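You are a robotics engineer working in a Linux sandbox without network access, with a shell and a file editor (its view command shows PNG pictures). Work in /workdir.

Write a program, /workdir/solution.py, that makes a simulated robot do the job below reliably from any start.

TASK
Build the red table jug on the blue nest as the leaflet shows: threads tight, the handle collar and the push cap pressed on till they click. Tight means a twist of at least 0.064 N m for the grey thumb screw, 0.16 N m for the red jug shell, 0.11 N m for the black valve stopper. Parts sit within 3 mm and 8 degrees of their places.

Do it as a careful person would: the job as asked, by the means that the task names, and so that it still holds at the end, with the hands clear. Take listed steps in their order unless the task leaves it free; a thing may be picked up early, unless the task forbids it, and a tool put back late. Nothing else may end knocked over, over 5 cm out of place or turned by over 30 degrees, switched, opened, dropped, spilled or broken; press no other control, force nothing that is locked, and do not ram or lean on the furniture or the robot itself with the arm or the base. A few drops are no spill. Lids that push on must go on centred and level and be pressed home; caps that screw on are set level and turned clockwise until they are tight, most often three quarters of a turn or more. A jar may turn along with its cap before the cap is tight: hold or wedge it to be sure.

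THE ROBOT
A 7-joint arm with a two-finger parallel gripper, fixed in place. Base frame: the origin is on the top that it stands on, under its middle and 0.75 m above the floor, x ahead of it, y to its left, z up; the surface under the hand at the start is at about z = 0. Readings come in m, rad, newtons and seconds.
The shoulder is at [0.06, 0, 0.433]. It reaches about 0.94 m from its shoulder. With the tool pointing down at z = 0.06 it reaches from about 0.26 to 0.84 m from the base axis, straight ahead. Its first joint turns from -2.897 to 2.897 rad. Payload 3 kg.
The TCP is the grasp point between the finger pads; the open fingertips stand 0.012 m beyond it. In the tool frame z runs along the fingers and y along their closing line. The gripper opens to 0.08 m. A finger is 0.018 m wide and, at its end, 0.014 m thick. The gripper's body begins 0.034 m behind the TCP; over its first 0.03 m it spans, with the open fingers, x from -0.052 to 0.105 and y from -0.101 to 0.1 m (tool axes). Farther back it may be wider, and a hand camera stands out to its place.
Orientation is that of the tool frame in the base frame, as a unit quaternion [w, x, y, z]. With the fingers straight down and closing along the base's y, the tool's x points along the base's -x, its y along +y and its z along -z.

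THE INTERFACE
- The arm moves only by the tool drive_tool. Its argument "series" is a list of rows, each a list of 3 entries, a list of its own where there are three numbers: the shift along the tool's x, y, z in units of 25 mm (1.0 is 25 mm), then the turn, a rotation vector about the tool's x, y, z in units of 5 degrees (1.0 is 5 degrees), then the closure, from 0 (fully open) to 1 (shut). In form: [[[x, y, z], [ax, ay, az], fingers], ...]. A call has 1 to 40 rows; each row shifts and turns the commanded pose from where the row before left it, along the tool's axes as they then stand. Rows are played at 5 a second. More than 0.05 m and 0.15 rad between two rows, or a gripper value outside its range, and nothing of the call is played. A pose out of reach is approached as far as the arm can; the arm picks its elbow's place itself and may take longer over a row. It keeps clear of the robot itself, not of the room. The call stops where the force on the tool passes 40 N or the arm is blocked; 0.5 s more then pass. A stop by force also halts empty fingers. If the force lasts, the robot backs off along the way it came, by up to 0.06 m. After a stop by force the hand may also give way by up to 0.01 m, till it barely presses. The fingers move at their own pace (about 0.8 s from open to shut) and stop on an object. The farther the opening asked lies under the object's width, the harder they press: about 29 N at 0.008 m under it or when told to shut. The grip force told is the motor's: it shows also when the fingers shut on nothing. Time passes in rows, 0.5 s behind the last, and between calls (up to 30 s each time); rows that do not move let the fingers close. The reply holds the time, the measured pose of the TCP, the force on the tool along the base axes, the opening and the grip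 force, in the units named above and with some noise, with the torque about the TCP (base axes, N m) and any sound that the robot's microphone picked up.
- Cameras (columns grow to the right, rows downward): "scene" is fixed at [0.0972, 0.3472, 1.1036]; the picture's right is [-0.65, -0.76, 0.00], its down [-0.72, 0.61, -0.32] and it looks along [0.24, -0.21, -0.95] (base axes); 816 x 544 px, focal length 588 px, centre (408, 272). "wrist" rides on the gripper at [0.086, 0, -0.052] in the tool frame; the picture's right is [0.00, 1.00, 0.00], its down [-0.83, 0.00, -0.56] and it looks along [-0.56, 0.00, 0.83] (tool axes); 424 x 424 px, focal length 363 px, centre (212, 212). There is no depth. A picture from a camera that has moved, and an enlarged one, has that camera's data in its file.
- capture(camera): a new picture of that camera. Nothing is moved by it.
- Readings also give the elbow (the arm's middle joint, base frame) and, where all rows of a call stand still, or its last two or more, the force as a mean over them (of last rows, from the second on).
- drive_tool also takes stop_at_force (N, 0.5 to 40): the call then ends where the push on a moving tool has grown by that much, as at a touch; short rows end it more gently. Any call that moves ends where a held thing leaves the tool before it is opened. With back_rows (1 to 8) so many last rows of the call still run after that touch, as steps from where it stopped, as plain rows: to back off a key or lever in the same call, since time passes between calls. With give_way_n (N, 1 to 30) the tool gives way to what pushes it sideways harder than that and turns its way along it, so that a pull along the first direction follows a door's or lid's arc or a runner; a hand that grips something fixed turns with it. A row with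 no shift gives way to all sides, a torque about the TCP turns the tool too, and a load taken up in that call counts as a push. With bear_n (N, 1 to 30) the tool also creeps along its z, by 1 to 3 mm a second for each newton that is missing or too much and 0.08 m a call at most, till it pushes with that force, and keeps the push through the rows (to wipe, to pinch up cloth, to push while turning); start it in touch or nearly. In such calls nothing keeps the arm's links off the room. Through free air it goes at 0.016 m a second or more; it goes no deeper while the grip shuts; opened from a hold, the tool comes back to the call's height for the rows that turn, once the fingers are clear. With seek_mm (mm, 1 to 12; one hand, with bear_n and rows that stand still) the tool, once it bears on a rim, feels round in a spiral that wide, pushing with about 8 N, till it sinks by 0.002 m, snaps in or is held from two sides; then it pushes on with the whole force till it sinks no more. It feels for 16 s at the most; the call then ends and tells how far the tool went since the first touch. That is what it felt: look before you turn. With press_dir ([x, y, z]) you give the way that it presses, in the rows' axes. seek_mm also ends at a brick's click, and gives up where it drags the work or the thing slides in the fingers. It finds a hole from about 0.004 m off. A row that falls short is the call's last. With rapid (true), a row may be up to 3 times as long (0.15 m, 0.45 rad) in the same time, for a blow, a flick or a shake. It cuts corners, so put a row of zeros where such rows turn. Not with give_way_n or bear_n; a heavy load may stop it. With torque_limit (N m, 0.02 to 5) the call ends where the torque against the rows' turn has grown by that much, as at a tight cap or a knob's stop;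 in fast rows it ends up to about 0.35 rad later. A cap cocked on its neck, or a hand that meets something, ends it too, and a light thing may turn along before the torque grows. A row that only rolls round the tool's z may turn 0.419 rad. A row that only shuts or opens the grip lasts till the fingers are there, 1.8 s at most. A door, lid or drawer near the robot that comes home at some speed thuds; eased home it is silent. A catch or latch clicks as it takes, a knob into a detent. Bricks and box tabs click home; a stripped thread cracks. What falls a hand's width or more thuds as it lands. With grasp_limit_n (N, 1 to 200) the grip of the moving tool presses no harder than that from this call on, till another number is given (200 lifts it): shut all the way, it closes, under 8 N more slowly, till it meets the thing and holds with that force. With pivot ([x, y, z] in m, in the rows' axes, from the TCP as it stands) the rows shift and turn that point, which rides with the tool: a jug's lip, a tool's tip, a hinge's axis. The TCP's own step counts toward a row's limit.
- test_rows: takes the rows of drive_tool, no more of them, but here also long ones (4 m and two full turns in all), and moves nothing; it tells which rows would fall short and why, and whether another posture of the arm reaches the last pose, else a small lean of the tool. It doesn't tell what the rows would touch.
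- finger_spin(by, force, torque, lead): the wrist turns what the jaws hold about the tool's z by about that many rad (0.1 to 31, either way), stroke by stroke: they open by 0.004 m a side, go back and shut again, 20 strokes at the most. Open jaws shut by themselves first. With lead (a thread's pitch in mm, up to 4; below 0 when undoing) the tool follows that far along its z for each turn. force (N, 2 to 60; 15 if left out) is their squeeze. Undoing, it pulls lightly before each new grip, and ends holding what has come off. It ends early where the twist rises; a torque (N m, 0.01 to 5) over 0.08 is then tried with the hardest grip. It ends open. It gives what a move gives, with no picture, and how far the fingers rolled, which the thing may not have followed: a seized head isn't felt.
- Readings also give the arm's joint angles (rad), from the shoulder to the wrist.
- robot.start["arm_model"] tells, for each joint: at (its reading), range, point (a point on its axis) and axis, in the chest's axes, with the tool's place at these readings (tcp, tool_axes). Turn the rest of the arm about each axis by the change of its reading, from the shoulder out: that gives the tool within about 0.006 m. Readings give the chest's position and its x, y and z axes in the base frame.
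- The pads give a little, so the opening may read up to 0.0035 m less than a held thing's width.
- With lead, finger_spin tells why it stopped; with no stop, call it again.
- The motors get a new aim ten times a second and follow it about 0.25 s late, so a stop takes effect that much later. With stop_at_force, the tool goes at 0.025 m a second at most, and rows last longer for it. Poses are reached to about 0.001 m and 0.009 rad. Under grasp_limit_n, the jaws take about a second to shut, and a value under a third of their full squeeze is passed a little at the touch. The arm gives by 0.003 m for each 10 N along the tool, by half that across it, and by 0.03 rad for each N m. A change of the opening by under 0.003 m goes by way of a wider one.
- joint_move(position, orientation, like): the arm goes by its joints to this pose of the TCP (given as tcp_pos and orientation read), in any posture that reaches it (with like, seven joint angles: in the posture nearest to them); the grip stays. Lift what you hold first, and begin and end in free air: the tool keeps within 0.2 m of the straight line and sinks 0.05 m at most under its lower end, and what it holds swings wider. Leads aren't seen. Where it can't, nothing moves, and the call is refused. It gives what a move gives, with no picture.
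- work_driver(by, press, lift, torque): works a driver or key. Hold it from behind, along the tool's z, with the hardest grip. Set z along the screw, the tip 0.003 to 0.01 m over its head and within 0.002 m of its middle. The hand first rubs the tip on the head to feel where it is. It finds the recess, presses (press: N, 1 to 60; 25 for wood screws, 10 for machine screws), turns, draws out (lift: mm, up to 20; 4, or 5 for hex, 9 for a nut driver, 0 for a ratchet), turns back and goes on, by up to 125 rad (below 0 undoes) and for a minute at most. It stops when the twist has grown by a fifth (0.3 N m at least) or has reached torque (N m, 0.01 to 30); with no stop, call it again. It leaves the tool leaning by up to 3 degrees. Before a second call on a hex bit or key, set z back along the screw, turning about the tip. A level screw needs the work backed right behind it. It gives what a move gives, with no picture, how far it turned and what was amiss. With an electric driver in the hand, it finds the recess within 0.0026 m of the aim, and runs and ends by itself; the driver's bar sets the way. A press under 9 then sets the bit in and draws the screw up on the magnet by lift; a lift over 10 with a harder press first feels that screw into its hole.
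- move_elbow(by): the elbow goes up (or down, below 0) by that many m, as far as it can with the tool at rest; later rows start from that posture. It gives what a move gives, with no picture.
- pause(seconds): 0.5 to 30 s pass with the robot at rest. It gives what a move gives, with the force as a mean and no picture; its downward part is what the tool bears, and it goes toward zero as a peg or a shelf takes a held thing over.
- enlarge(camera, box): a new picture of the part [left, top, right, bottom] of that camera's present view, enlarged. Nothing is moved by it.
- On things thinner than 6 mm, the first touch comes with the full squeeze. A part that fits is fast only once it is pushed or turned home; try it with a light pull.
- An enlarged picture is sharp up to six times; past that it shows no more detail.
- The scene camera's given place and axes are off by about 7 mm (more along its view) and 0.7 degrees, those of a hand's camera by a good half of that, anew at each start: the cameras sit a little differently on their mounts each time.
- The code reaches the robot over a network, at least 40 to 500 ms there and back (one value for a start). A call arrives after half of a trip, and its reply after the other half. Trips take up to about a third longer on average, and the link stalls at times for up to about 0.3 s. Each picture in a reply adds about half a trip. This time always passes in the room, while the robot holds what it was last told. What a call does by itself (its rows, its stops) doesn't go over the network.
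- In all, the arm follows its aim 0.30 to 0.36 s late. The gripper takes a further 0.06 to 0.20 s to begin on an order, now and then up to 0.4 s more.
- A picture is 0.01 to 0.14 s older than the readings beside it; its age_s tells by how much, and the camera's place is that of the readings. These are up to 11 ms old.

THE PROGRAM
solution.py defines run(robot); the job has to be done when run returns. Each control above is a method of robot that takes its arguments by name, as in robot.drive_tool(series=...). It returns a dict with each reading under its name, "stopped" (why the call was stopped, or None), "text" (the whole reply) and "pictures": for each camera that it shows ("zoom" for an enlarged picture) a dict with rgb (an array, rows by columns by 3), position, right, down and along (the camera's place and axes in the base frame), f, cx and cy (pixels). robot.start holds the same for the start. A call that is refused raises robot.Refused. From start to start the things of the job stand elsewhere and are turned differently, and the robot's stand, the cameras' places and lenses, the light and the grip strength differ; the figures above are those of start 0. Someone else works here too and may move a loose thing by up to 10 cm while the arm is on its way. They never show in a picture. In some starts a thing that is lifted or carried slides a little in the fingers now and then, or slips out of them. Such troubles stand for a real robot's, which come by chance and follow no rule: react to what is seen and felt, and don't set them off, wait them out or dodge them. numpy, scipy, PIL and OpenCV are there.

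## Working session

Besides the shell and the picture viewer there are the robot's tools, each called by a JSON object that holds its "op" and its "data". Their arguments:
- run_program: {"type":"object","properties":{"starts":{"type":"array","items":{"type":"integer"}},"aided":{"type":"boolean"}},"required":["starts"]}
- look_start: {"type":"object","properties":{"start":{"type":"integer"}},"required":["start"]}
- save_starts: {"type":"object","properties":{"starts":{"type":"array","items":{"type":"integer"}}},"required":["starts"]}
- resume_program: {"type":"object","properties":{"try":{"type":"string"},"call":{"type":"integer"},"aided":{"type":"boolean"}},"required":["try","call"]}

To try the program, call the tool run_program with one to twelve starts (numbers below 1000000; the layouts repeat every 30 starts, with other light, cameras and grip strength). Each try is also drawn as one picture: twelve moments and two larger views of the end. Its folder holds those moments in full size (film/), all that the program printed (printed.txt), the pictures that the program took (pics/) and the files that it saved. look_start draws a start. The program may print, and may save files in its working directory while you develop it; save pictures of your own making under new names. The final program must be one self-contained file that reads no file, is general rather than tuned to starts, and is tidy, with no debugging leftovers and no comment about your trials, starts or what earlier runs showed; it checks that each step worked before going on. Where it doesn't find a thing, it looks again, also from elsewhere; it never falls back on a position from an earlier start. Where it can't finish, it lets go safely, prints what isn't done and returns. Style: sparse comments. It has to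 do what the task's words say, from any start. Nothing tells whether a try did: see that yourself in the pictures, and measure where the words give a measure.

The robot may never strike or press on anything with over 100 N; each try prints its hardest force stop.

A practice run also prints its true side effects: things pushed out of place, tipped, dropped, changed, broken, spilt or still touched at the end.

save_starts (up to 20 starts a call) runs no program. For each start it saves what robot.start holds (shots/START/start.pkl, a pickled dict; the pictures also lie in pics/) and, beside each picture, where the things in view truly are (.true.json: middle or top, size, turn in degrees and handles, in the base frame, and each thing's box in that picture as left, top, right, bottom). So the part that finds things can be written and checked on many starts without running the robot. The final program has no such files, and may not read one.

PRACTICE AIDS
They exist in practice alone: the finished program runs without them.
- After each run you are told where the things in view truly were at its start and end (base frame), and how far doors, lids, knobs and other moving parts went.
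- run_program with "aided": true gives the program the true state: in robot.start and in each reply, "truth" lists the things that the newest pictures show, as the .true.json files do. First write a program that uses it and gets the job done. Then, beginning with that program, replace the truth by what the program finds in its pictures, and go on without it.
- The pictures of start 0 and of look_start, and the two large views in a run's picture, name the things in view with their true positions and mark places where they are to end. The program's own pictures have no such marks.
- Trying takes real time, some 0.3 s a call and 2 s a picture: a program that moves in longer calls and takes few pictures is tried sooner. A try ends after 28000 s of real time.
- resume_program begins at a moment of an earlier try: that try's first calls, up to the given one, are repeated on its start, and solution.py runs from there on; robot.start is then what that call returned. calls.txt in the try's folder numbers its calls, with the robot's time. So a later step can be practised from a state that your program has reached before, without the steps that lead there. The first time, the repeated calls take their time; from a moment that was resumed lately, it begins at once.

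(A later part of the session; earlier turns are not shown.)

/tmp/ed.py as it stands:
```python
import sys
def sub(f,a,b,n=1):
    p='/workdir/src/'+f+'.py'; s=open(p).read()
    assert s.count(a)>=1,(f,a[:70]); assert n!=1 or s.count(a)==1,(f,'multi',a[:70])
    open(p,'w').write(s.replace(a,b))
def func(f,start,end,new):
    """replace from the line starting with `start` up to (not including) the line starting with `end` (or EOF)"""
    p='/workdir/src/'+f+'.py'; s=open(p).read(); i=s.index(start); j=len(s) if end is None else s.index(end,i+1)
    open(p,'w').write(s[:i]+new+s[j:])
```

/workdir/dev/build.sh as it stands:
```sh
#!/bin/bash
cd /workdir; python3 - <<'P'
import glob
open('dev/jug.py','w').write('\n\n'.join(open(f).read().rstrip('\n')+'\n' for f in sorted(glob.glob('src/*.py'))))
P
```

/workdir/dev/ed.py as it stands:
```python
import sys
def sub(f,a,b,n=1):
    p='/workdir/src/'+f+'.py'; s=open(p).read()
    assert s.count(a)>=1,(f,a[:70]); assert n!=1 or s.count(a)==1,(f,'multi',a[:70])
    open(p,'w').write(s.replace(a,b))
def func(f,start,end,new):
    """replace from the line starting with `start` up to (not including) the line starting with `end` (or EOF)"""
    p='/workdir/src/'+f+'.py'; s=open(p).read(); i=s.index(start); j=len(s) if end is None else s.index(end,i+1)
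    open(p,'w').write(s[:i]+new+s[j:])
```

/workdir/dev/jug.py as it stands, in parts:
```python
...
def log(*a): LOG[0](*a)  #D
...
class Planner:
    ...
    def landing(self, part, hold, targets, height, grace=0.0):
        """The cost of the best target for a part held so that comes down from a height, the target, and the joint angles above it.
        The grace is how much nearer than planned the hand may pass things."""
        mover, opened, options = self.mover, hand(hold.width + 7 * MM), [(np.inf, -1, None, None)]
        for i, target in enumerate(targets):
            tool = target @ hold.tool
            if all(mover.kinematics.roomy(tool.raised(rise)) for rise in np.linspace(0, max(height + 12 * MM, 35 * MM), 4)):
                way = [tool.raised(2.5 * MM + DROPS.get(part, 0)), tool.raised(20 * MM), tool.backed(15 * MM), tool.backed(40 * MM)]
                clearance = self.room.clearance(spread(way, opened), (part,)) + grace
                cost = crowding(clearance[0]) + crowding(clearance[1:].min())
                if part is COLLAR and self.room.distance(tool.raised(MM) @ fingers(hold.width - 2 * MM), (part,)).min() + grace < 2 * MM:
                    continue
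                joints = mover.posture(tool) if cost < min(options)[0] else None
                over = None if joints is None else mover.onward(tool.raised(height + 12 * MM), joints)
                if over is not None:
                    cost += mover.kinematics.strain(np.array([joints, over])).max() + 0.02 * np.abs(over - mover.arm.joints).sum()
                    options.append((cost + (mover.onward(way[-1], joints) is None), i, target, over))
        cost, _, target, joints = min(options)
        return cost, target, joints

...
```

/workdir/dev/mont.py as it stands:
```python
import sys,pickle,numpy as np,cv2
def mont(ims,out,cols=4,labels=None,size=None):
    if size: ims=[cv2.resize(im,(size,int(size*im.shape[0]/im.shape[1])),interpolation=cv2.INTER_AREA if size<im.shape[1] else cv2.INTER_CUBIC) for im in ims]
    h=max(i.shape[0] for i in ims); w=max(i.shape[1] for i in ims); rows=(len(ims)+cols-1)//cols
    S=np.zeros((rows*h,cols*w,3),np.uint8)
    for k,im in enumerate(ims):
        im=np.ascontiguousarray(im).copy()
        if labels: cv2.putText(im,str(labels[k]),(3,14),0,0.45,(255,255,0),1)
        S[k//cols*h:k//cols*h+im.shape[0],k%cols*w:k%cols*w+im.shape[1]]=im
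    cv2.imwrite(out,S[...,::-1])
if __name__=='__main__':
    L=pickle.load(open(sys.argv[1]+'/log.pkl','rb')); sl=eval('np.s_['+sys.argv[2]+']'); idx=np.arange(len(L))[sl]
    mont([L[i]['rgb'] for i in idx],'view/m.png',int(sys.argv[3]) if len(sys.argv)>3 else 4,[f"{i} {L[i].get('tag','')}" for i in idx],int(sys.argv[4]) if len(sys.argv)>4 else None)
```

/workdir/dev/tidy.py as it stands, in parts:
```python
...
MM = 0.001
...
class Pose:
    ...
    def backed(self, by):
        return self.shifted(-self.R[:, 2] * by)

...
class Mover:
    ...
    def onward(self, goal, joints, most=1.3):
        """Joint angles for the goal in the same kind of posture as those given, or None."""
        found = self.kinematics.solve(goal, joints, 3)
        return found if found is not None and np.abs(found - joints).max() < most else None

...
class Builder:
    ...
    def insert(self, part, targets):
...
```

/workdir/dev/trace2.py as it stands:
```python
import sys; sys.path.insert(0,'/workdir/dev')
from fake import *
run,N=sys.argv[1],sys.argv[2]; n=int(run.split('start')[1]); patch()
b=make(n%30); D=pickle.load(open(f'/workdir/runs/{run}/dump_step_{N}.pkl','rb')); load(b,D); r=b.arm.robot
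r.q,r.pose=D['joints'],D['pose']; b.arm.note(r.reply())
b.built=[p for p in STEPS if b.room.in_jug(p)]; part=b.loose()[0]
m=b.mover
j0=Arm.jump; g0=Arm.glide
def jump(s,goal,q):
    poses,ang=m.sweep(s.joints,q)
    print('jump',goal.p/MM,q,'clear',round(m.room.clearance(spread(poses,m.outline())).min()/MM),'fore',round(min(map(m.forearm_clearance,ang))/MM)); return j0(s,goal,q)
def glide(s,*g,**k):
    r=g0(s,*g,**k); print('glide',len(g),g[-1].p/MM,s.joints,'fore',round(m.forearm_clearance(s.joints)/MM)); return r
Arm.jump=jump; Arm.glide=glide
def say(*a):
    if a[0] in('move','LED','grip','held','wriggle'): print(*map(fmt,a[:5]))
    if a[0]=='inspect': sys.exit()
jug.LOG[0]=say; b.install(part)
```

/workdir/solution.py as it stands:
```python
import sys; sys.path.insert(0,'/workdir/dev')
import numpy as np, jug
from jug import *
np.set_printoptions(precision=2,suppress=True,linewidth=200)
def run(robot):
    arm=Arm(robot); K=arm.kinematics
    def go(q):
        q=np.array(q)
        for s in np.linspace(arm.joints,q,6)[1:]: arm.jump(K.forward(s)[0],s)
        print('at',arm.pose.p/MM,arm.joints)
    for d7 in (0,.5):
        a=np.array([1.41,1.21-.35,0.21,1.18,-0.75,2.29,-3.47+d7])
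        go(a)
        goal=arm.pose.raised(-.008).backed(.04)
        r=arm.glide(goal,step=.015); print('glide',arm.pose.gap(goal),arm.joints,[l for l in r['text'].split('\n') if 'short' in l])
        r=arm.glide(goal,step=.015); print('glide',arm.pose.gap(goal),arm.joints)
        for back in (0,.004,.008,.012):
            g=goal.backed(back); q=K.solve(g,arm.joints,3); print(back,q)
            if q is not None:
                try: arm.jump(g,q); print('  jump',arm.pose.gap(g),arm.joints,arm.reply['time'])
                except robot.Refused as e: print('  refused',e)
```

```bash
cd /workdir; cat > /tmp/e2.py <<'E'
import sys; sys.path.insert(0,'/workdir/dev')
from ed import *
sub('i_grasp','''                    options.append((cost + (mover.onward(way[-1], joints) is None), i, target, over))
''','''                    cramped = mover.onward(tool.backed(70 * MM), joints) is None
                    options.append((cost + 0.6 * cramped, i, target, over))
''')
E
python3 /tmp/e2.py; bash dev/build.sh; cd dev; python3 trace2.py 052_start253 573 2>&1 | cut -c1-170 | tail -7; cd ..; python3 dev/final.py; cp dev/tidy.py solution.py; python3 -c "import solution"; wc -l solution.py
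```

```text
glide 1 [212.75 464.29 170.  ] [ 0.65  0.77  0.16  2.13  1.34  1.52 -2.87] fore 50
glide 2 [245.98 442.02 162.  ] [ 0.73  0.79  0.    2.09  1.33  1.64 -2.89] fore 39
glide 1 [245.98 442.02 307.  ] [ 0.1   0.49  0.64  2.29  1.18  1.46 -2.62] fore 50
jump [208.62 421.01 245.42] [0.86 0.18 0.22 2.37 0.51 0.97 0.12] clear 10 fore 50
jump [196.44 473.47 307.  ] [1.27 0.01 0.   2.41 0.15 0.71 1.6 ] clear 40 fore 50
glide 2 [196.44 473.47 300.01] [1.27 0.03 0.   2.41 0.15 0.69 1.6 ] fore 50
jump [203.28 459.59 300.01] [ 1.27  0.04  0.    2.37 -0.02  0.83 -0.07] clear 40 fore 50
unused arg edges eye
unused arg ease part
True 2477 lines; longest 153
2477 solution.py
```

```bash
cd /workdir/dev; (OMP_NUM_THREADS=1 python3 fake.py $(seq 0 14) > /tmp/h1.txt 2>&1 &  OMP_NUM_THREADS=1 python3 fake.py $(seq 15 29) > /tmp/h2.txt 2>&1; wait); cat /tmp/h1.txt /tmp/h2.txt | cut -c1-190
```

```text
0 D r0.45 37s ok [7,14,3,4]1s ring:inse0.4/0.4 pin:inse0.6/0.6 
1 D r0.45 37s ok [7,14,3,4]1s ring:inse0.4/0.4 collar:rest0.0/1.6 stopper:inse0.4/0.4 pin:inse0.4/0.4 
2 D r0.47 30s ok [7,14,3,4]1s 
3 D r0.40 35s ok [7,13,3,4]1s collar:park0.5/0.6 collar:rest0.0/1.6 cap:inse0.4/0.4 
4 D r0.42 52s ok [7,13,3,4]1s ring:inse0.4/0.4 strainer:inse0.4/0.4 collar:rest0.2/1.4 pin:inse0.6/0.6 
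5 D r0.34 36s ok [7,13,3,4]1s arc1.9/0.2 ring:park0.6/0.6 liner:inse0.4/0.4 gasket:inse0.4/0.4 shell:inse0.4/0.4 arc1.8/0.4 ring:inse0.4/0.4 strainer:inse0.6/0.6 collar:rest0.1/1.6 collar:in
6 D r0.36 61s ok [7,13,3,4]1s arc2.2/0.3 ring:inse0.6/0.6 collar:park0.2/0.2 collar:rest0.0/1.6 wr1/12 wr13/1 
7 D r0.41 34s ok [7,13,3,4]1s collar:park0.1/0.3 collar:rest0.0/1.6 pin:inse0.4/0.4 cap:inse0.6/0.6 
8 D r0.40 31s ok [7,13,3,4]2s collar:rest0.2/1.6 wr10/17 stopper:inse0.6/0.6 cap:inse0.6/0.6 
9 D r0.51 33s ok [7,14,3,4]1s arc1.8/0.0 cushion:inse0.4/0.4 collar:park1.0/0.7 collar:rest0.0/1.6 cap:inse0.4/0.4 
10 D r0.41 45s ok [7,13,3,4]1s collar:rest0.1/1.6 pin:inse0.4/0.4 wr1/14 wr10/2 
11 D r0.40 22s ok [7,13,3,4]1s ring:inse0.4/0.4 stopper:inse0.4/0.4 
12 D r0.39 22s ok [7,12,3,4]1s strainer:inse0.6/0.6 collar:rest0.4/0.4 stopper:inse0.6/0.6 
13 D r0.51 36s ok [7,14,3,4]1s collar:rest0.5/1.6 pin:inse0.6/0.6 cap:inse0.4/0.4 
14 D r0.47 49s ok [7,14,3,4]1s cushion:inse0.4/0.4 wr7/1 cap:inse0.4/0.4 ['unreachable [326.78 222.68 173.25]', 'unreachable [326.78 222.68 137.  ]']
15 D r0.42 42s ok [7,13,3,4]1s collar:park0.1/0.1 collar:rest0.0/1.6 pin:inse0.4/0.4 cap:inse0.4/0.4 ['unreachable [ 436.69 -259.92  276.24]']
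16 D r0.47 32s ok [7,14,3,4]1s collar:rest0.0/1.6 ['unreachable [392.14 -53.66 183.67]', 'unreachable [392.14 -53.66 217.83]']
17 D r0.51 66s ok [7,14,3,4]1s arc1.3/0.0 liner:inse0.4/0.4 collar:park1.2/0.4 wr1/10 wr23/13 collar:rest0.0/1.6 ['unreachable [526.2  -75.71 395.46]']
18 D r0.45 64s ok [7,14,3,4]1s stopper:park0.6/0.6 ring:inse0.4/0.4 collar:rest0.0/1.6 pin:inse0.6/0.6 
19 D r0.45 27s ok [7,14,3,4]1s arc2.0/0.0 shell:inse0.4/0.4 collar:rest0.4/1.2 
20 D r0.49 27s ok [7,14,3,4]1s collar:rest0.1/1.6 cap:inse0.4/0.4 
21 D r0.42 27s ok [7,13,3,4]1s foot:inse0.4/0.4 ring:inse0.6/0.6 collar:rest0.0/1.6 pin:inse0.4/0.4 
22 D r0.54 19s ok [7,14,3,4]1s arc2.0/0.0 shell:inse0.6/0.6 collar:rest0.3/0.8 
23 D r0.45 29s ok [7,14,3,4]1s collar:park0.1/0.1 collar:rest0.0/1.6 stopper:inse0.6/0.6 
24 D r0.45 35s ok [7,14,3,4]1s collar:rest0.2/1.6 stopper:inse0.4/0.4 pin:inse0.8/0.8 cap:inse0.4/0.4 
25 D r0.45 44s ok [7,14,3,4]1s collar:rest0.0/1.6 stopper:inse0.4/0.4 
26 D r0.45 47s ok [7,14,3,4]2s collar:park0.5/1.0 shell:park0.0/0.0 cushion:inse0.4/0.4 collar:rest0.0/1.6 
27 D r0.51 23s ok [7,14,3,4]1s liner:inse0.6/0.6 collar:rest0.3/1.6 
28 D r0.36 36s ok [7,13,3,4]7s ring:park0.8/0.8 arc1.5/0.2 collar:inse0.4/0.4 stopper:inse0.4/0.4 arc1.5/0.2 cap:inse0.4/0.4 ['unreachable [329.22 139.28 196.85]']
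29 D r0.49 27s ok [7,14,3,4]1s liner:inse0.4/0.4 shell:inse0.4/0.4 cap:inse0.4/0.4 
```

```bash
cd /workdir; cp dev/tidy.py dev/tidy_054.py; cmp solution.py dev/tidy.py && grep -c "log(\|#D\|pickle\|open(" solution.py; head -30 solution.py
```

```text
1
"""Builds the table jug on its nest, following the leaflet."""
import collections
import contextlib
import heapq
import itertools
import re
from dataclasses import dataclass, replace
from functools import cache, cached_property

import cv2
import numpy as np
from scipy import ndimage, optimize, spatial
from scipy.spatial.transform import Rotation

MM = 0.001
UP = np.array([0.0, 0.0, 1.0])
TAU = 2 * np.pi


class Trouble(Exception):
    """A step didn't work."""


class NoWay(Trouble):
    """There is no room for a move."""


class Gone(Trouble):
    """A part isn't where it was."""
```

{"op": "run_program", "data": {"starts": [270,271,272,273,274,275,276,277,278,279,280]}}

```text
start 270: the program ran to its end; ended at 1306 s after 909 calls; force stops 0; side effects: none; picture: runs/054_start270/film.png
truly, at the start (base frame, m): black jug foot middle [0.35, 0.304, 0.013], turned -129.0 degrees; brown rubber cushion middle [0.73, 0.269, 0.01], turned 9.0 degrees; wide glass liner middle [0.629, 0.079, 0.056], turned 28.0 degrees; white neck gasket middle [0.543, -0.019, 0.006], turned -49.0 degrees; steel tea strainer middle [0.41, -0.316, 0.023], turned -58.0 degrees; yellow valve pin middle [0.466, 0.007, 0.015], turned 8.0 degrees; grey thumb screw middle [0.581, 0.301, 0.013], turned 46.0 degrees; red jug shell middle [0.834, 0.141, 0.072], turned 133.0 degrees; black handle collar middle [0.362, -0.246, 0.063], turned 45.0 degrees; black valve stopper middle [0.258, -0.122, 0.014], turned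 -137.0 degrees; red push cap middle [0.331, -0.147, 0.009], turned 20.0 degrees
truly, at the end (base frame, m): gold trim ring middle [0.442, 0.081, 0.154], turned -159.0 degrees; red jug shell middle [0.442, 0.081, 0.1], turned 50.0 degrees; black handle collar middle [0.455, 0.094, 0.139], turned -135.0 degrees; black valve stopper middle [0.442, 0.081, 0.196], turned -128.0 degrees; red push cap middle [0.442, 0.081, 0.215], turned 80.0 degrees; jug leaflet middle [0.667, -0.138, 0.133], turned -135.0 degrees
The jug is built.

start 271: the program ran to its end; ended at 1137 s after 793 calls; force stops 0; side effects: none; picture: runs/054_start271/film.png
truly, at the start (base frame, m): black jug foot middle [0.601, -0.09, 0.013], turned 9.0 degrees; brown rubber cushion middle [0.719, -0.279, 0.01], turned 83.0 degrees; wide glass liner middle [0.611, -0.263, 0.056], turned 86.0 degrees; white neck gasket middle [0.309, -0.191, 0.006], turned -162.0 degrees; gold trim ring middle [0.258, -0.064, 0.005], turned -155.0 degrees; steel tea strainer middle [0.514, -0.282, 0.023], turned 34.0 degrees; yellow valve pin middle [0.141, -0.193, 0.015], turned 16.0 degrees; grey thumb screw middle [0.72, -0.003, 0.013], turned -32.0 degrees; red jug shell middle [0.839, -0.276, 0.072], turned -21.0 degrees; black handle collar middle [0.039, -0.428, 0.025], turned 161.0 degrees; black valve stopper middle [0.409, -0.269, 0.014], turned 6.0 degrees; red push cap middle [0.262, -0.266, 0.009], turned 8.0 degrees
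truly, at the end (base frame, m): black jug foot middle [0.42, -0.155, 0.025], turned -2.0 degrees; gold trim ring middle [0.42, -0.155, 0.154], turned -126.0 degrees; red jug shell middle [0.42, -0.155, 0.1], turned -44.0 degrees; black handle collar middle [0.438, -0.155, 0.139], turned -179.0 degrees; black valve stopper middle [0.42, -0.155, 0.196], turned 108.0 degrees; red push cap middle [0.42, -0.155, 0.215], turned 39.0 degrees; jug leaflet middle [0.452, -0.493, 0.133], turned -180.0 degrees
The jug is built.

start 272: the program ran to its end; ended at 1687 s after 1202 calls; force stops 0; side effects: none; picture: runs/054_start272/film.png
truly, at the start (base frame, m): black jug foot middle [0.458, 0.332, 0.013], turned -60.0 degrees; brown rubber cushion middle [0.505, 0.068, 0.01], turned -103.0 degrees; wide glass liner middle [0.598, 0.201, 0.056], turned 8.0 degrees; white neck gasket middle [0.342, 0.266, 0.006], turned -123.0 degrees; gold trim ring middle [0.273, 0.152, 0.005], turned -148.0 degrees; steel tea strainer middle [0.299, -0.099, 0.023], turned 17.0 degrees; yellow valve pin middle [0.547, 0.004, 0.015], turned 121.0 degrees; grey thumb screw middle [0.56, 0.436, 0.013], turned 156.0 degrees; red jug shell middle [0.817, 0.288, 0.072], turned 172.0 degrees; black handle collar middle [0.362, -0.176, 0.063], turned 45.0 degrees; black valve stopper middle [0.473, -0.26, 0.014], turned 5.0 degrees; red push cap middle [0.337, -0.005, 0.009], turned 38.0 degrees
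truly, at the end (base frame, m): gold trim ring middle [0.441, 0.152, 0.154], turned 152.0 degrees; red jug shell middle [0.442, 0.152, 0.1], turned -180.0 degrees; black handle collar middle [0.455, 0.165, 0.139], turned -135.0 degrees; black valve stopper middle [0.442, 0.152, 0.196], turned 178.0 degrees; red push cap middle [0.442, 0.152, 0.215], turned 68.0 degrees; jug leaflet middle [0.687, -0.088, 0.133], turned -135.0 degrees
The jug is built.

start 273: the program ran to its end; ended at 1423 s after 953 calls; force stops 0; side effects: none; picture: runs/054_start273/film.png
truly, at the start (base frame, m): black jug foot middle [0.452, 0.306, 0.013], turned 126.0 degrees; brown rubber cushion middle [0.438, 0.448, 0.01], turned 64.0 degrees; wide glass liner middle [0.533, 0.12, 0.056], turned -66.0 degrees; white neck gasket middle [0.317, 0.02, 0.006], turned -146.0 degrees; gold trim ring middle [0.475, 0.024, 0.005], turned -70.0 degrees; steel tea strainer middle [0.315, 0.325, 0.023], turned 144.0 degrees; yellow valve pin middle [0.279, 0.212, 0.015], turned 157.0 degrees; grey thumb screw middle [0.696, 0.226, 0.013], turned 90.0 degrees; red jug shell middle [0.759, 0.387, 0.072], turned 102.0 degrees; black handle collar middle [0.302, -0.034, 0.031], turned -157.0 degrees; black valve stopper middle [0.22, 0.255, 0.014], turned -158.0 degrees
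truly, at the end (base frame, m): black jug foot middle [0.371, 0.152, 0.025], turned 133.0 degrees; gold trim ring middle [0.372, 0.152, 0.154], turned -10.0 degrees; red jug shell middle [0.371, 0.152, 0.1], turned -41.0 degrees; black handle collar middle [0.384, 0.165, 0.139], turned -134.0 degrees; black valve stopper middle [0.371, 0.152, 0.196], turned -147.0 degrees; red push cap middle [0.371, 0.152, 0.215], turned -136.0 degrees; jug leaflet middle [0.606, -0.075, 0.133], turned -135.0 degrees
The jug is built.

start 274: the program ran to its end; ended at 1265 s after 860 calls; force stops 0; side effects: none; picture: runs/054_start274/film.png
truly, at the start (base frame, m): black jug foot middle [0.428, 0.323, 0.013], turned -155.0 degrees; brown rubber cushion middle [0.523, 0.399, 0.01], turned 42.0 degrees; wide glass liner middle [0.568, 0.117, 0.056], turned 50.0 degrees; white neck gasket middle [0.36, 0.231, 0.006], turned -130.0 degrees; gold trim ring middle [0.284, 0.032, 0.005], turned -97.0 degrees; yellow valve pin middle [0.483, 0.154, 0.015], turned -32.0 degrees; grey thumb screw middle [0.65, 0.383, 0.013], turned -41.0 degrees; red jug shell middle [0.706, 0.223, 0.072], turned 139.0 degrees; black handle collar middle [0.331, -0.297, 0.025], turned 79.0 degrees; black valve stopper middle [0.506, 0.009, 0.014], turned -173.0 degrees; red push cap middle [0.299, 0.204, 0.009], turned -57.0 degrees
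truly, at the end (base frame, m): gold trim ring middle [0.407, 0.117, 0.154], turned -65.0 degrees; red jug shell middle [0.407, 0.117, 0.1], turned 27.0 degrees; black handle collar middle [0.419, 0.129, 0.139], turned -135.0 degrees; black valve stopper middle [0.407, 0.117, 0.196], turned -74.0 degrees; red push cap middle [0.407, 0.117, 0.215], turned -87.0 degrees; jug leaflet middle [0.702, -0.063, 0.133], turned -137.0 degrees
The jug is built.

start 275: the program ran to its end; ended at 1601 s after 972 calls; force stops 0; side effects: none; picture: runs/054_start275/film.png
truly, at the start (base frame, m): black jug foot middle [0.397, 0.248, 0.013], turned -24.0 degrees; brown rubber cushion middle [0.48, -0.071, 0.01], turned 133.0 degrees; wide glass liner middle [0.468, 0.051, 0.056], turned 83.0 degrees; white neck gasket middle [0.303, 0.163, 0.006], turned 104.0 degrees; gold trim ring middle [0.189, 0.113, 0.005], turned 3.0 degrees; steel tea strainer middle [0.129, -0.166, 0.023], turned 166.0 degrees; yellow valve pin middle [0.412, -0.11, 0.015], turned 93.0 degrees; grey thumb screw middle [0.448, 0.165, 0.013], turned 33.0 degrees; red jug shell middle [0.742, 0.134, 0.072], turned -117.0 degrees; black handle collar middle [0.311, -0.348, 0.028], turned -171.0 degrees; black valve stopper middle [0.222, -0.128, 0.014], turned 174.0 degrees; red push cap middle [0.356, -0.086, 0.009], turned 145.0 degrees; jug leaflet middle [0.586, -0.176, 0.133], turned -135.0 degrees
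truly, at the end (base frame, m): black jug foot middle [0.336, 0.046, 0.025], turned -48.0 degrees; gold trim ring middle [0.335, 0.046, 0.154], turned -93.0 degrees; red jug shell middle [0.336, 0.046, 0.1], turned -18.0 degrees; black handle collar middle [0.349, 0.059, 0.139], turned -135.0 degrees; black valve stopper middle [0.336, 0.046, 0.196], turned -119.0 degrees; red push cap middle [0.336, 0.046, 0.215], turned -157.0 degrees; jug leaflet middle [0.586, -0.176, 0.133], turned -135.0 degrees
The jug is built.

start 276: the program ran to its end; ended at 1863 s after 1096 calls; force stops 0; side effects: none; picture: runs/054_start276/film.png
truly, at the start (base frame, m): black jug foot middle [0.033, 0.527, 0.013], turned -65.0 degrees; brown rubber cushion middle [0.122, 0.762, 0.01], turned 62.0 degrees; wide glass liner middle [0.278, 0.408, 0.056], turned 116.0 degrees; white neck gasket middle [0.027, 0.38, 0.006], turned -63.0 degrees; gold trim ring middle [0.212, 0.155, 0.005], turned -87.0 degrees; steel tea strainer middle [0.18, 0.438, 0.023], turned 123.0 degrees; yellow valve pin middle [0.253, 0.225, 0.015], turned -23.0 degrees; grey thumb screw middle [0.178, 0.574, 0.013], turned -59.0 degrees; red jug shell middle [0.285, 0.547, 0.072], turned 176.0 degrees; black handle collar middle [0.359, -0.041, 0.025], turned -123.0 degrees; black valve stopper middle [0.301, 0.299, 0.014], turned -11.0 degrees; red push cap middle [0.368, -0.043, 0.009], turned -154.0 degrees; jug leaflet middle [0.491, 0.33, 0.133], turned -88.0 degrees
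truly, at the end (base frame, m): black jug foot middle [0.155, 0.32, 0.025], turned 178.0 degrees; gold trim ring middle [0.155, 0.32, 0.154], turned -57.0 degrees; red jug shell middle [0.155, 0.32, 0.1], turned -177.0 degrees; black handle collar middle [0.155, 0.338, 0.139], turned -90.0 degrees; black valve stopper middle [0.155, 0.32, 0.196], turned -65.0 degrees; red push cap middle [0.155, 0.32, 0.215], turned -64.0 degrees; jug leaflet middle [0.491, 0.33, 0.133], turned -88.0 degrees
The jug is built.

start 277: the program ran to its end; ended at 1431 s after 1016 calls; force stops 0; side effects: none; picture: runs/054_start277/film.png
truly, at the start (base frame, m): black jug foot middle [0.343, 0.48, 0.013], turned 169.0 degrees; brown rubber cushion middle [0.433, 0.627, 0.01], turned 161.0 degrees; wide glass liner middle [0.055, 0.296, 0.056], turned 54.0 degrees; white neck gasket middle [0.44, 0.405, 0.006], turned 96.0 degrees; gold trim ring middle [0.288, 0.09, 0.005], turned -70.0 degrees; steel tea strainer middle [0.363, 0.382, 0.023], turned -173.0 degrees; yellow valve pin middle [0.295, 0.014, 0.015], turned -163.0 degrees; grey thumb screw middle [0.122, 0.442, 0.013], turned -109.0 degrees; red jug shell middle [0.35, 0.736, 0.072], turned 90.0 degrees; black handle collar middle [0.32, 0.261, 0.037], turned 22.0 degrees; black valve stopper middle [0.473, -0.043, 0.014], turned 27.0 degrees; red push cap middle [0.183, 0.016, 0.009], turned -70.0 degrees
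truly, at the end (base frame, m): black jug foot middle [0.255, 0.32, 0.025], turned 178.0 degrees; gold trim ring middle [0.255, 0.32, 0.154], turned -11.0 degrees; red jug shell middle [0.255, 0.32, 0.1], turned -114.0 degrees; black handle collar middle [0.255, 0.338, 0.139], turned -90.0 degrees; black valve stopper middle [0.255, 0.32, 0.196], turned 124.0 degrees; red push cap middle [0.255, 0.32, 0.215], turned -34.0 degrees; jug leaflet middle [0.589, 0.34, 0.133], turned -90.0 degrees
The jug is built.

start 278: the program ran to its end; ended at 1216 s after 886 calls; force stops 0; side effects: none; picture: runs/054_start278/film.png
truly, at the start (base frame, m): black jug foot middle [-0.01, 0.554, 0.013], turned -155.0 degrees; brown rubber cushion middle [0.1, 0.52, 0.01], turned -98.0 degrees; wide glass liner middle [0.395, 0.753, 0.056], turned -176.0 degrees; white neck gasket middle [0.215, 0.241, 0.006], turned -67.0 degrees; gold trim ring middle [0.039, 0.331, 0.005], turned -92.0 degrees; steel tea strainer middle [0.318, 0.384, 0.023], turned -39.0 degrees; yellow valve pin middle [0.333, 0.481, 0.015], turned 105.0 degrees; grey thumb screw middle [0.244, 0.473, 0.013], turned 167.0 degrees; red jug shell middle [0.273, 0.652, 0.072], turned -103.0 degrees; black handle collar middle [0.392, -0.005, 0.03], turned -41.0 degrees; black valve stopper middle [0.18, 0.162, 0.014], turned -157.0 degrees; red push cap middle [0.177, 0.475, 0.009], turned 170.0 degrees
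truly, at the end (base frame, m): black jug foot middle [0.155, 0.37, 0.025], turned 177.0 degrees; gold trim ring middle [0.155, 0.37, 0.154], turned -125.0 degrees; red jug shell middle [0.155, 0.37, 0.1], turned 55.0 degrees; black handle collar middle [0.155, 0.388, 0.139], turned -90.0 degrees; black valve stopper middle [0.155, 0.37, 0.196], turned -59.0 degrees; red push cap middle [0.155, 0.37, 0.215], turned 138.0 degrees; jug leaflet middle [0.482, 0.392, 0.133], turned -89.0 degrees
The jug is built.

start 279: the program ran to its end; ended at 1464 s after 1015 calls; force stops 0; side effects: none; picture: runs/054_start279/film.png
truly, at the start (base frame, m): black jug foot middle [0.495, 0.359, 0.013], turned -136.0 degrees; brown rubber cushion middle [0.653, 0.564, 0.01], turned -173.0 degrees; wide glass liner middle [0.638, 0.138, 0.056], turned -129.0 degrees; white neck gasket middle [0.586, 0.035, 0.006], turned -1.0 degrees; gold trim ring middle [0.406, 0.007, 0.005], turned 136.0 degrees; steel tea strainer middle [0.489, 0.058, 0.023], turned -160.0 degrees; yellow valve pin middle [0.351, -0.038, 0.015], turned -95.0 degrees; grey thumb screw middle [0.641, 0.345, 0.013], turned 48.0 degrees; red jug shell middle [0.811, 0.245, 0.072], turned -122.0 degrees; black handle collar middle [0.353, 0.181, 0.054], turned -115.0 degrees; black valve stopper middle [0.292, -0.183, 0.014], turned 78.0 degrees; red push cap middle [0.559, 0.282, 0.009], turned 94.0 degrees
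truly, at the end (base frame, m): black jug foot middle [0.477, 0.187, 0.025], turned 132.0 degrees; gold trim ring middle [0.478, 0.187, 0.154], turned 136.0 degrees; red jug shell middle [0.477, 0.187, 0.1], turned 126.0 degrees; black handle collar middle [0.49, 0.2, 0.139], turned -135.0 degrees; black valve stopper middle [0.477, 0.187, 0.196], turned -123.0 degrees; red push cap middle [0.477, 0.187, 0.215], turned 93.0 degrees; jug leaflet middle [0.682, -0.08, 0.133], turned -134.0 degrees
The jug is built.

start 280: the program ran to its end; ended at 1379 s after 877 calls; force stops 0; side effects: none; picture: runs/054_start280/film.png
truly, at the start (base frame, m): black jug foot middle [0.582, 0.284, 0.013], turned 150.0 degrees; brown rubber cushion middle [0.715, 0.303, 0.01], turned -144.0 degrees; wide glass liner middle [0.565, 0.029, 0.056], turned -50.0 degrees; white neck gasket middle [0.331, 0.124, 0.006], turned -46.0 degrees; gold trim ring middle [0.444, -0.314, 0.005], turned 108.0 degrees; steel tea strainer middle [0.527, 0.179, 0.023], turned -95.0 degrees; yellow valve pin middle [0.231, 0.133, 0.015], turned -6.0 degrees; grey thumb screw middle [0.446, 0.198, 0.013], turned 138.0 degrees; red jug shell middle [0.663, 0.138, 0.072], turned 42.0 degrees; black handle collar middle [0.349, -0.37, 0.026], turned -69.0 degrees; black valve stopper middle [0.509, -0.11, 0.014], turned 135.0 degrees; red push cap middle [0.413, -0.077, 0.009], turned 10.0 degrees; jug leaflet middle [0.681, -0.146, 0.133], turned -138.0 degrees
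truly, at the end (base frame, m): black jug foot middle [0.407, 0.046, 0.025], turned 132.0 degrees; gold trim ring middle [0.407, 0.046, 0.154], turned -179.0 degrees; red jug shell middle [0.407, 0.046, 0.1], turned -106.0 degrees; black handle collar middle [0.419, 0.059, 0.139], turned -135.0 degrees; black valve stopper middle [0.407, 0.046, 0.196], turned 170.0 degrees; red push cap middle [0.407, 0.046, 0.215], turned -20.0 degrees; jug leaflet middle [0.681, -0.146, 0.133], turned -138.0 degrees
The jug is built.
```

```bash
cd /workdir; grep -n "log(\|#D\|pickle\|open(" solution.py; ls runs/054_start272 runs/054_start272/film | head -40; ls runs/054_start272/pics | wc -l; ls runs/054_start272/pics | sed -n 1,8p; head -3 runs/054_start272/calls.txt; cat dev/raw.py; for r in runs/054*; do echo $r $(ls $r/pics/*.png | wc -l) scene: $(ls $r/pics | grep 'scene.png' | tr '\n' ' '); done
```

```text
478:TONES = np.log(np.arange(256, dtype=np.float32) + 20)
runs/054_start272:
calls.txt
film
film.png
pics
printed.txt
solution.py

runs/054_start272/film:
00_0s.png
01_53s.png
02_91s.png
03_180s.png
04_283s.png
05_390s.png
06_601s.png
07_779s.png
08_959s.png
09_1180s.png
10_1382s.png
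11_1687s.png
324
000_scene.json
000_scene.png
000_wrist.json
000_wrist.png
003_wrist.json
003_wrist.png
007_wrist.json
007_wrist.png
1 2.1 s joint_move
2 3.1 s drive_tool
3 3.3 s capture
"""raw.py RUN from to cols size [step]: montage of a run's pictures by call number (no log needed)."""
import sys,glob,cv2
sys.path.insert(0,'/workdir/dev')
from mont import mont
run='/workdir/runs/'+sys.argv[1]
T={int(l.split()[0]):l.split()[1] for l in open(run+'/calls.txt') if l[0].isdigit()}
F=sorted(((int(f.split('/')[-1].split('_')[0]),f) for f in glob.glob(run+'/pics/*.png')))
F=[(n,f) for n,f in F if int(sys.argv[2])<=n<=int(sys.argv[3])][::int(sys.argv[6]) if len(sys.argv)>6 else 1]
print([n for n,f in F])
mont([cv2.imread(f)[...,::-1].copy() for n,f in F],'/workdir/view/m.png',int(sys.argv[4]),[f"{n} {T.get(n,'')}" for n,f in F],int(sys.argv[5]))
runs/054_start270 136 scene: 000_scene.png 004_scene.png
runs/054_start271 133 scene: 000_scene.png 005_scene.png
runs/054_start272 162 scene: 000_scene.png
runs/054_start273 153 scene: 000_scene.png
runs/054_start274 132 scene: 000_scene.png 005_scene.png
runs/054_start275 136 scene: 000_scene.png
runs/054_start276 147 scene: 000_scene.png
runs/054_start277 155 scene: 000_scene.png
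runs/054_start278 138 scene: 000_scene.png
runs/054_start279 161 scene: 000_scene.png
runs/054_start280 134 scene: 000_scene.png
```

```bash
cd /workdir; cat > dev/ends.py <<'E'
import sys,glob,cv2,numpy as np
rows=[]
for r in sorted(glob.glob('/workdir/runs/'+sys.argv[1]+'*')):
    im=cv2.imread(r+'/film.png')[600:]; im=cv2.resize(im,(800,250),interpolation=cv2.INTER_AREA); cv2.putText(im,r[-3:],(400,30),0,.8,(0,255,255),2); rows.append(im)
rows+=[rows[0]*0]*(len(rows)%2)
cv2.imwrite('/workdir/view/ends.png',np.vstack([np.hstack(rows[i:i+2]) for i in range(0,len(rows),2)]))
E
python3 dev/ends.py 054; python3 dev/raw.py 054_start272 90 1300 14 112 >/dev/null; cp view/m.png view/m272.png
```

```text
(no output)
```

View /workdir/view/ends.png

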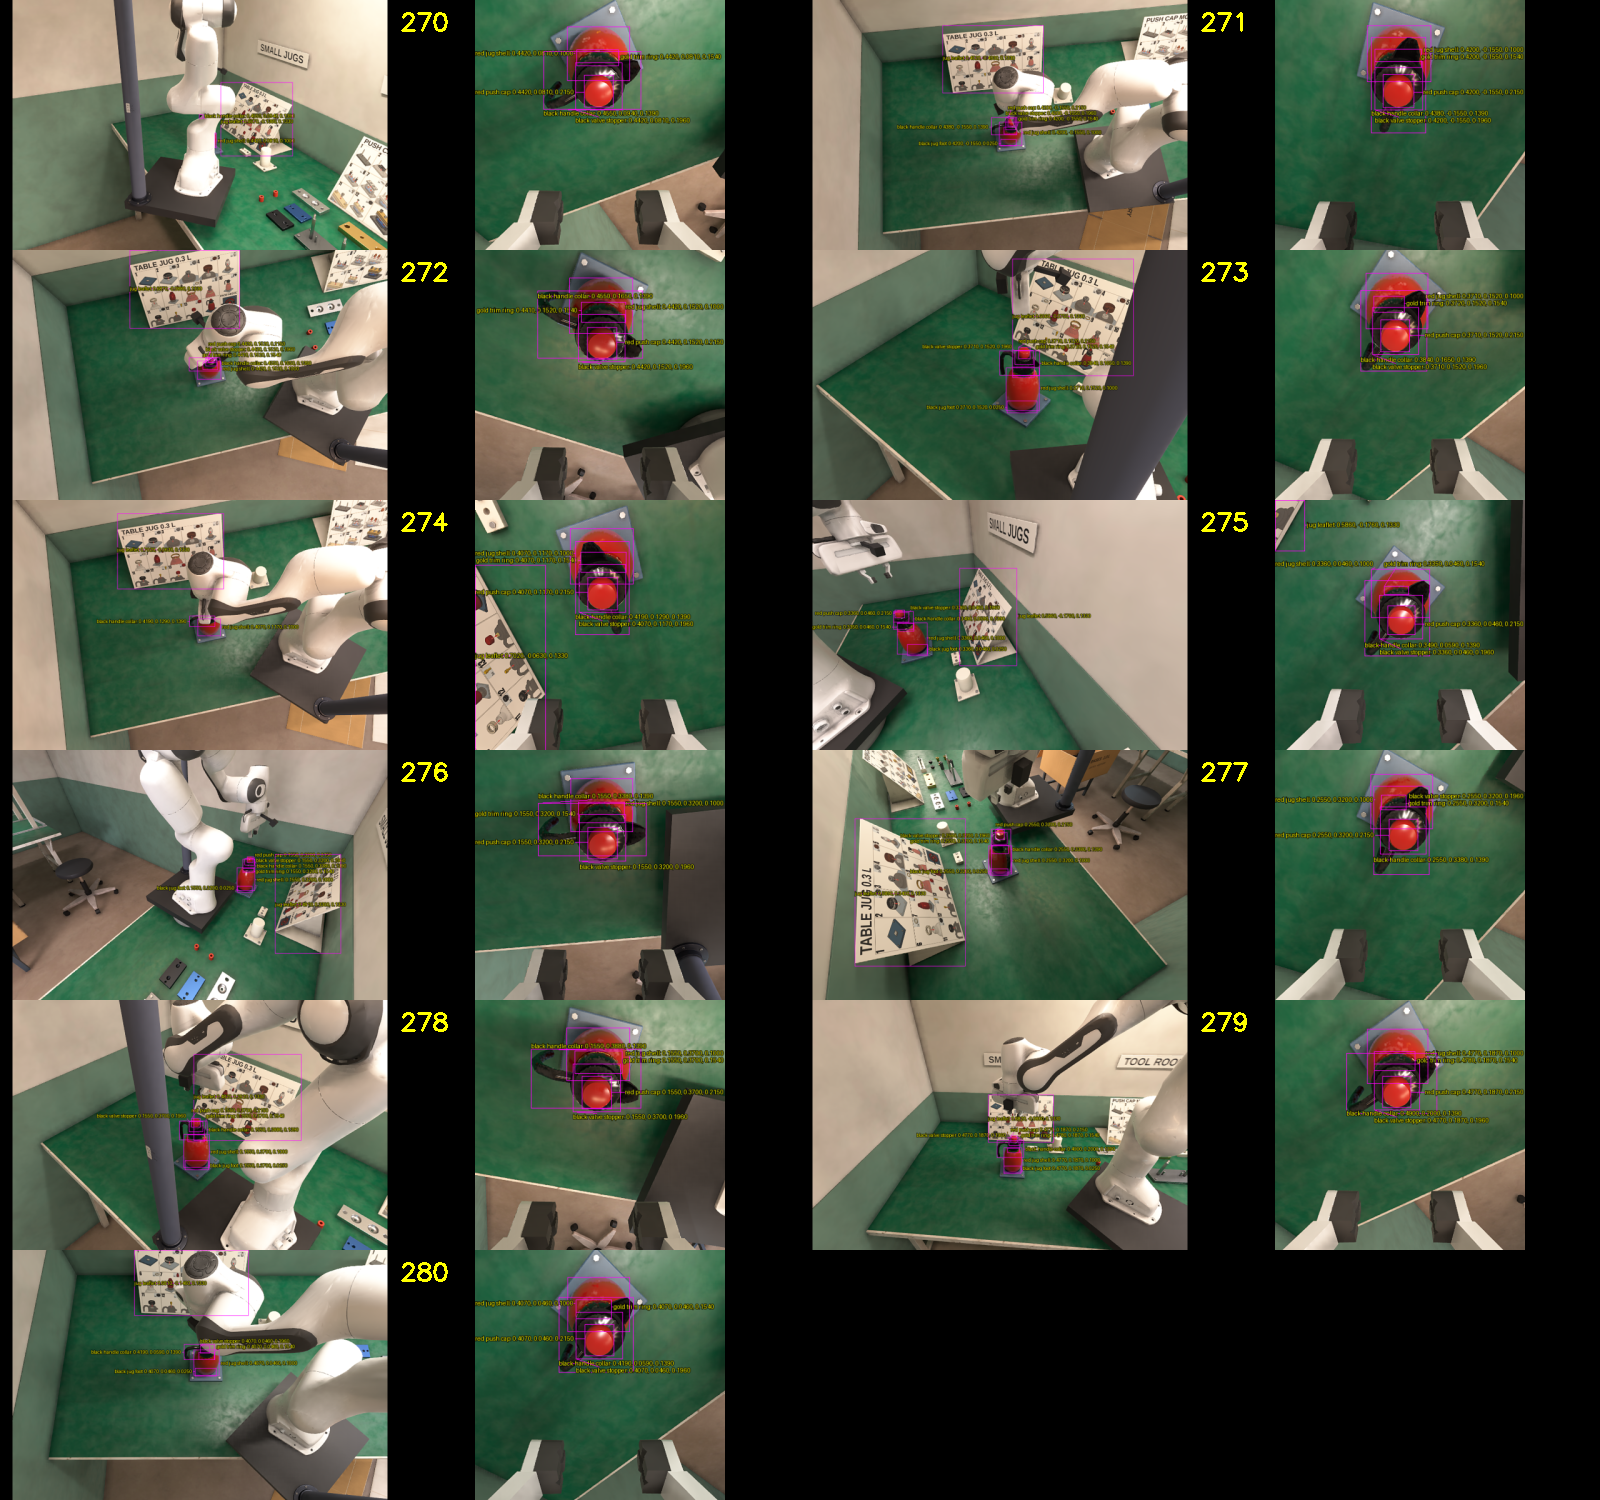

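View /workdir/view/m272.png

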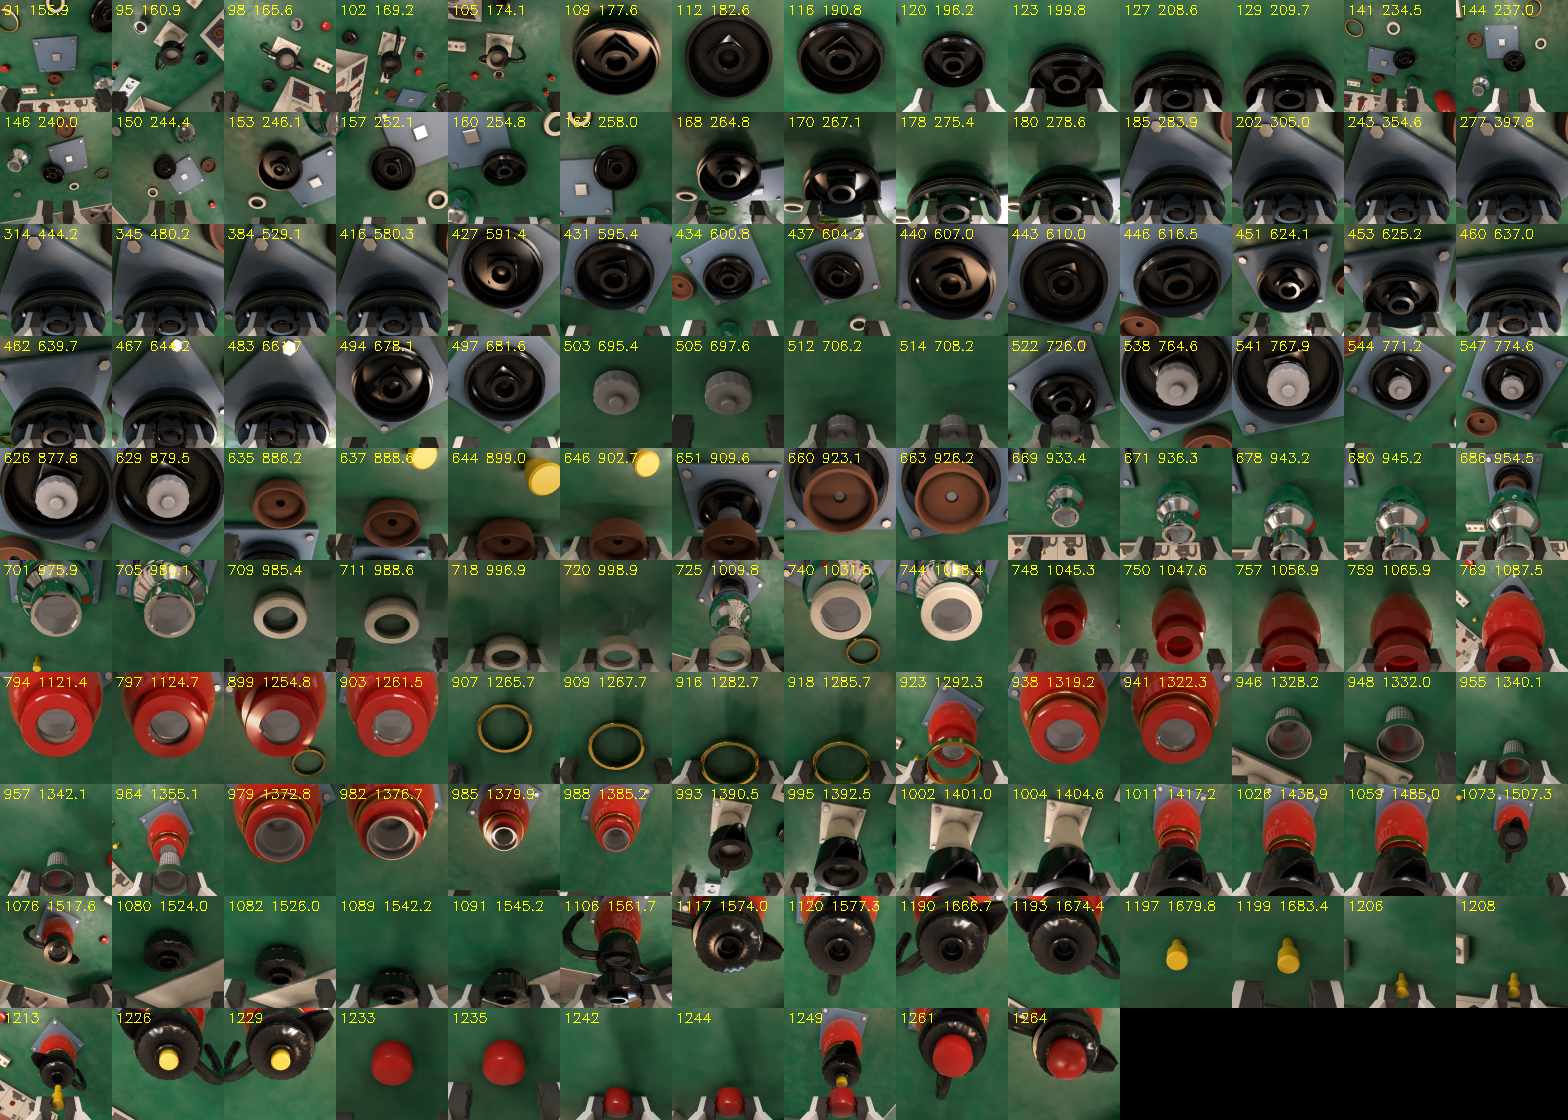

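```bash
cd /workdir; for s in 270 271 273 274 275 276 277 278 279 280; do python3 dev/raw.py 054_start$s 95 1400 14 104 >/dev/null; cp view/m.png view/m$s.png; done
```

```text
(no output)
```

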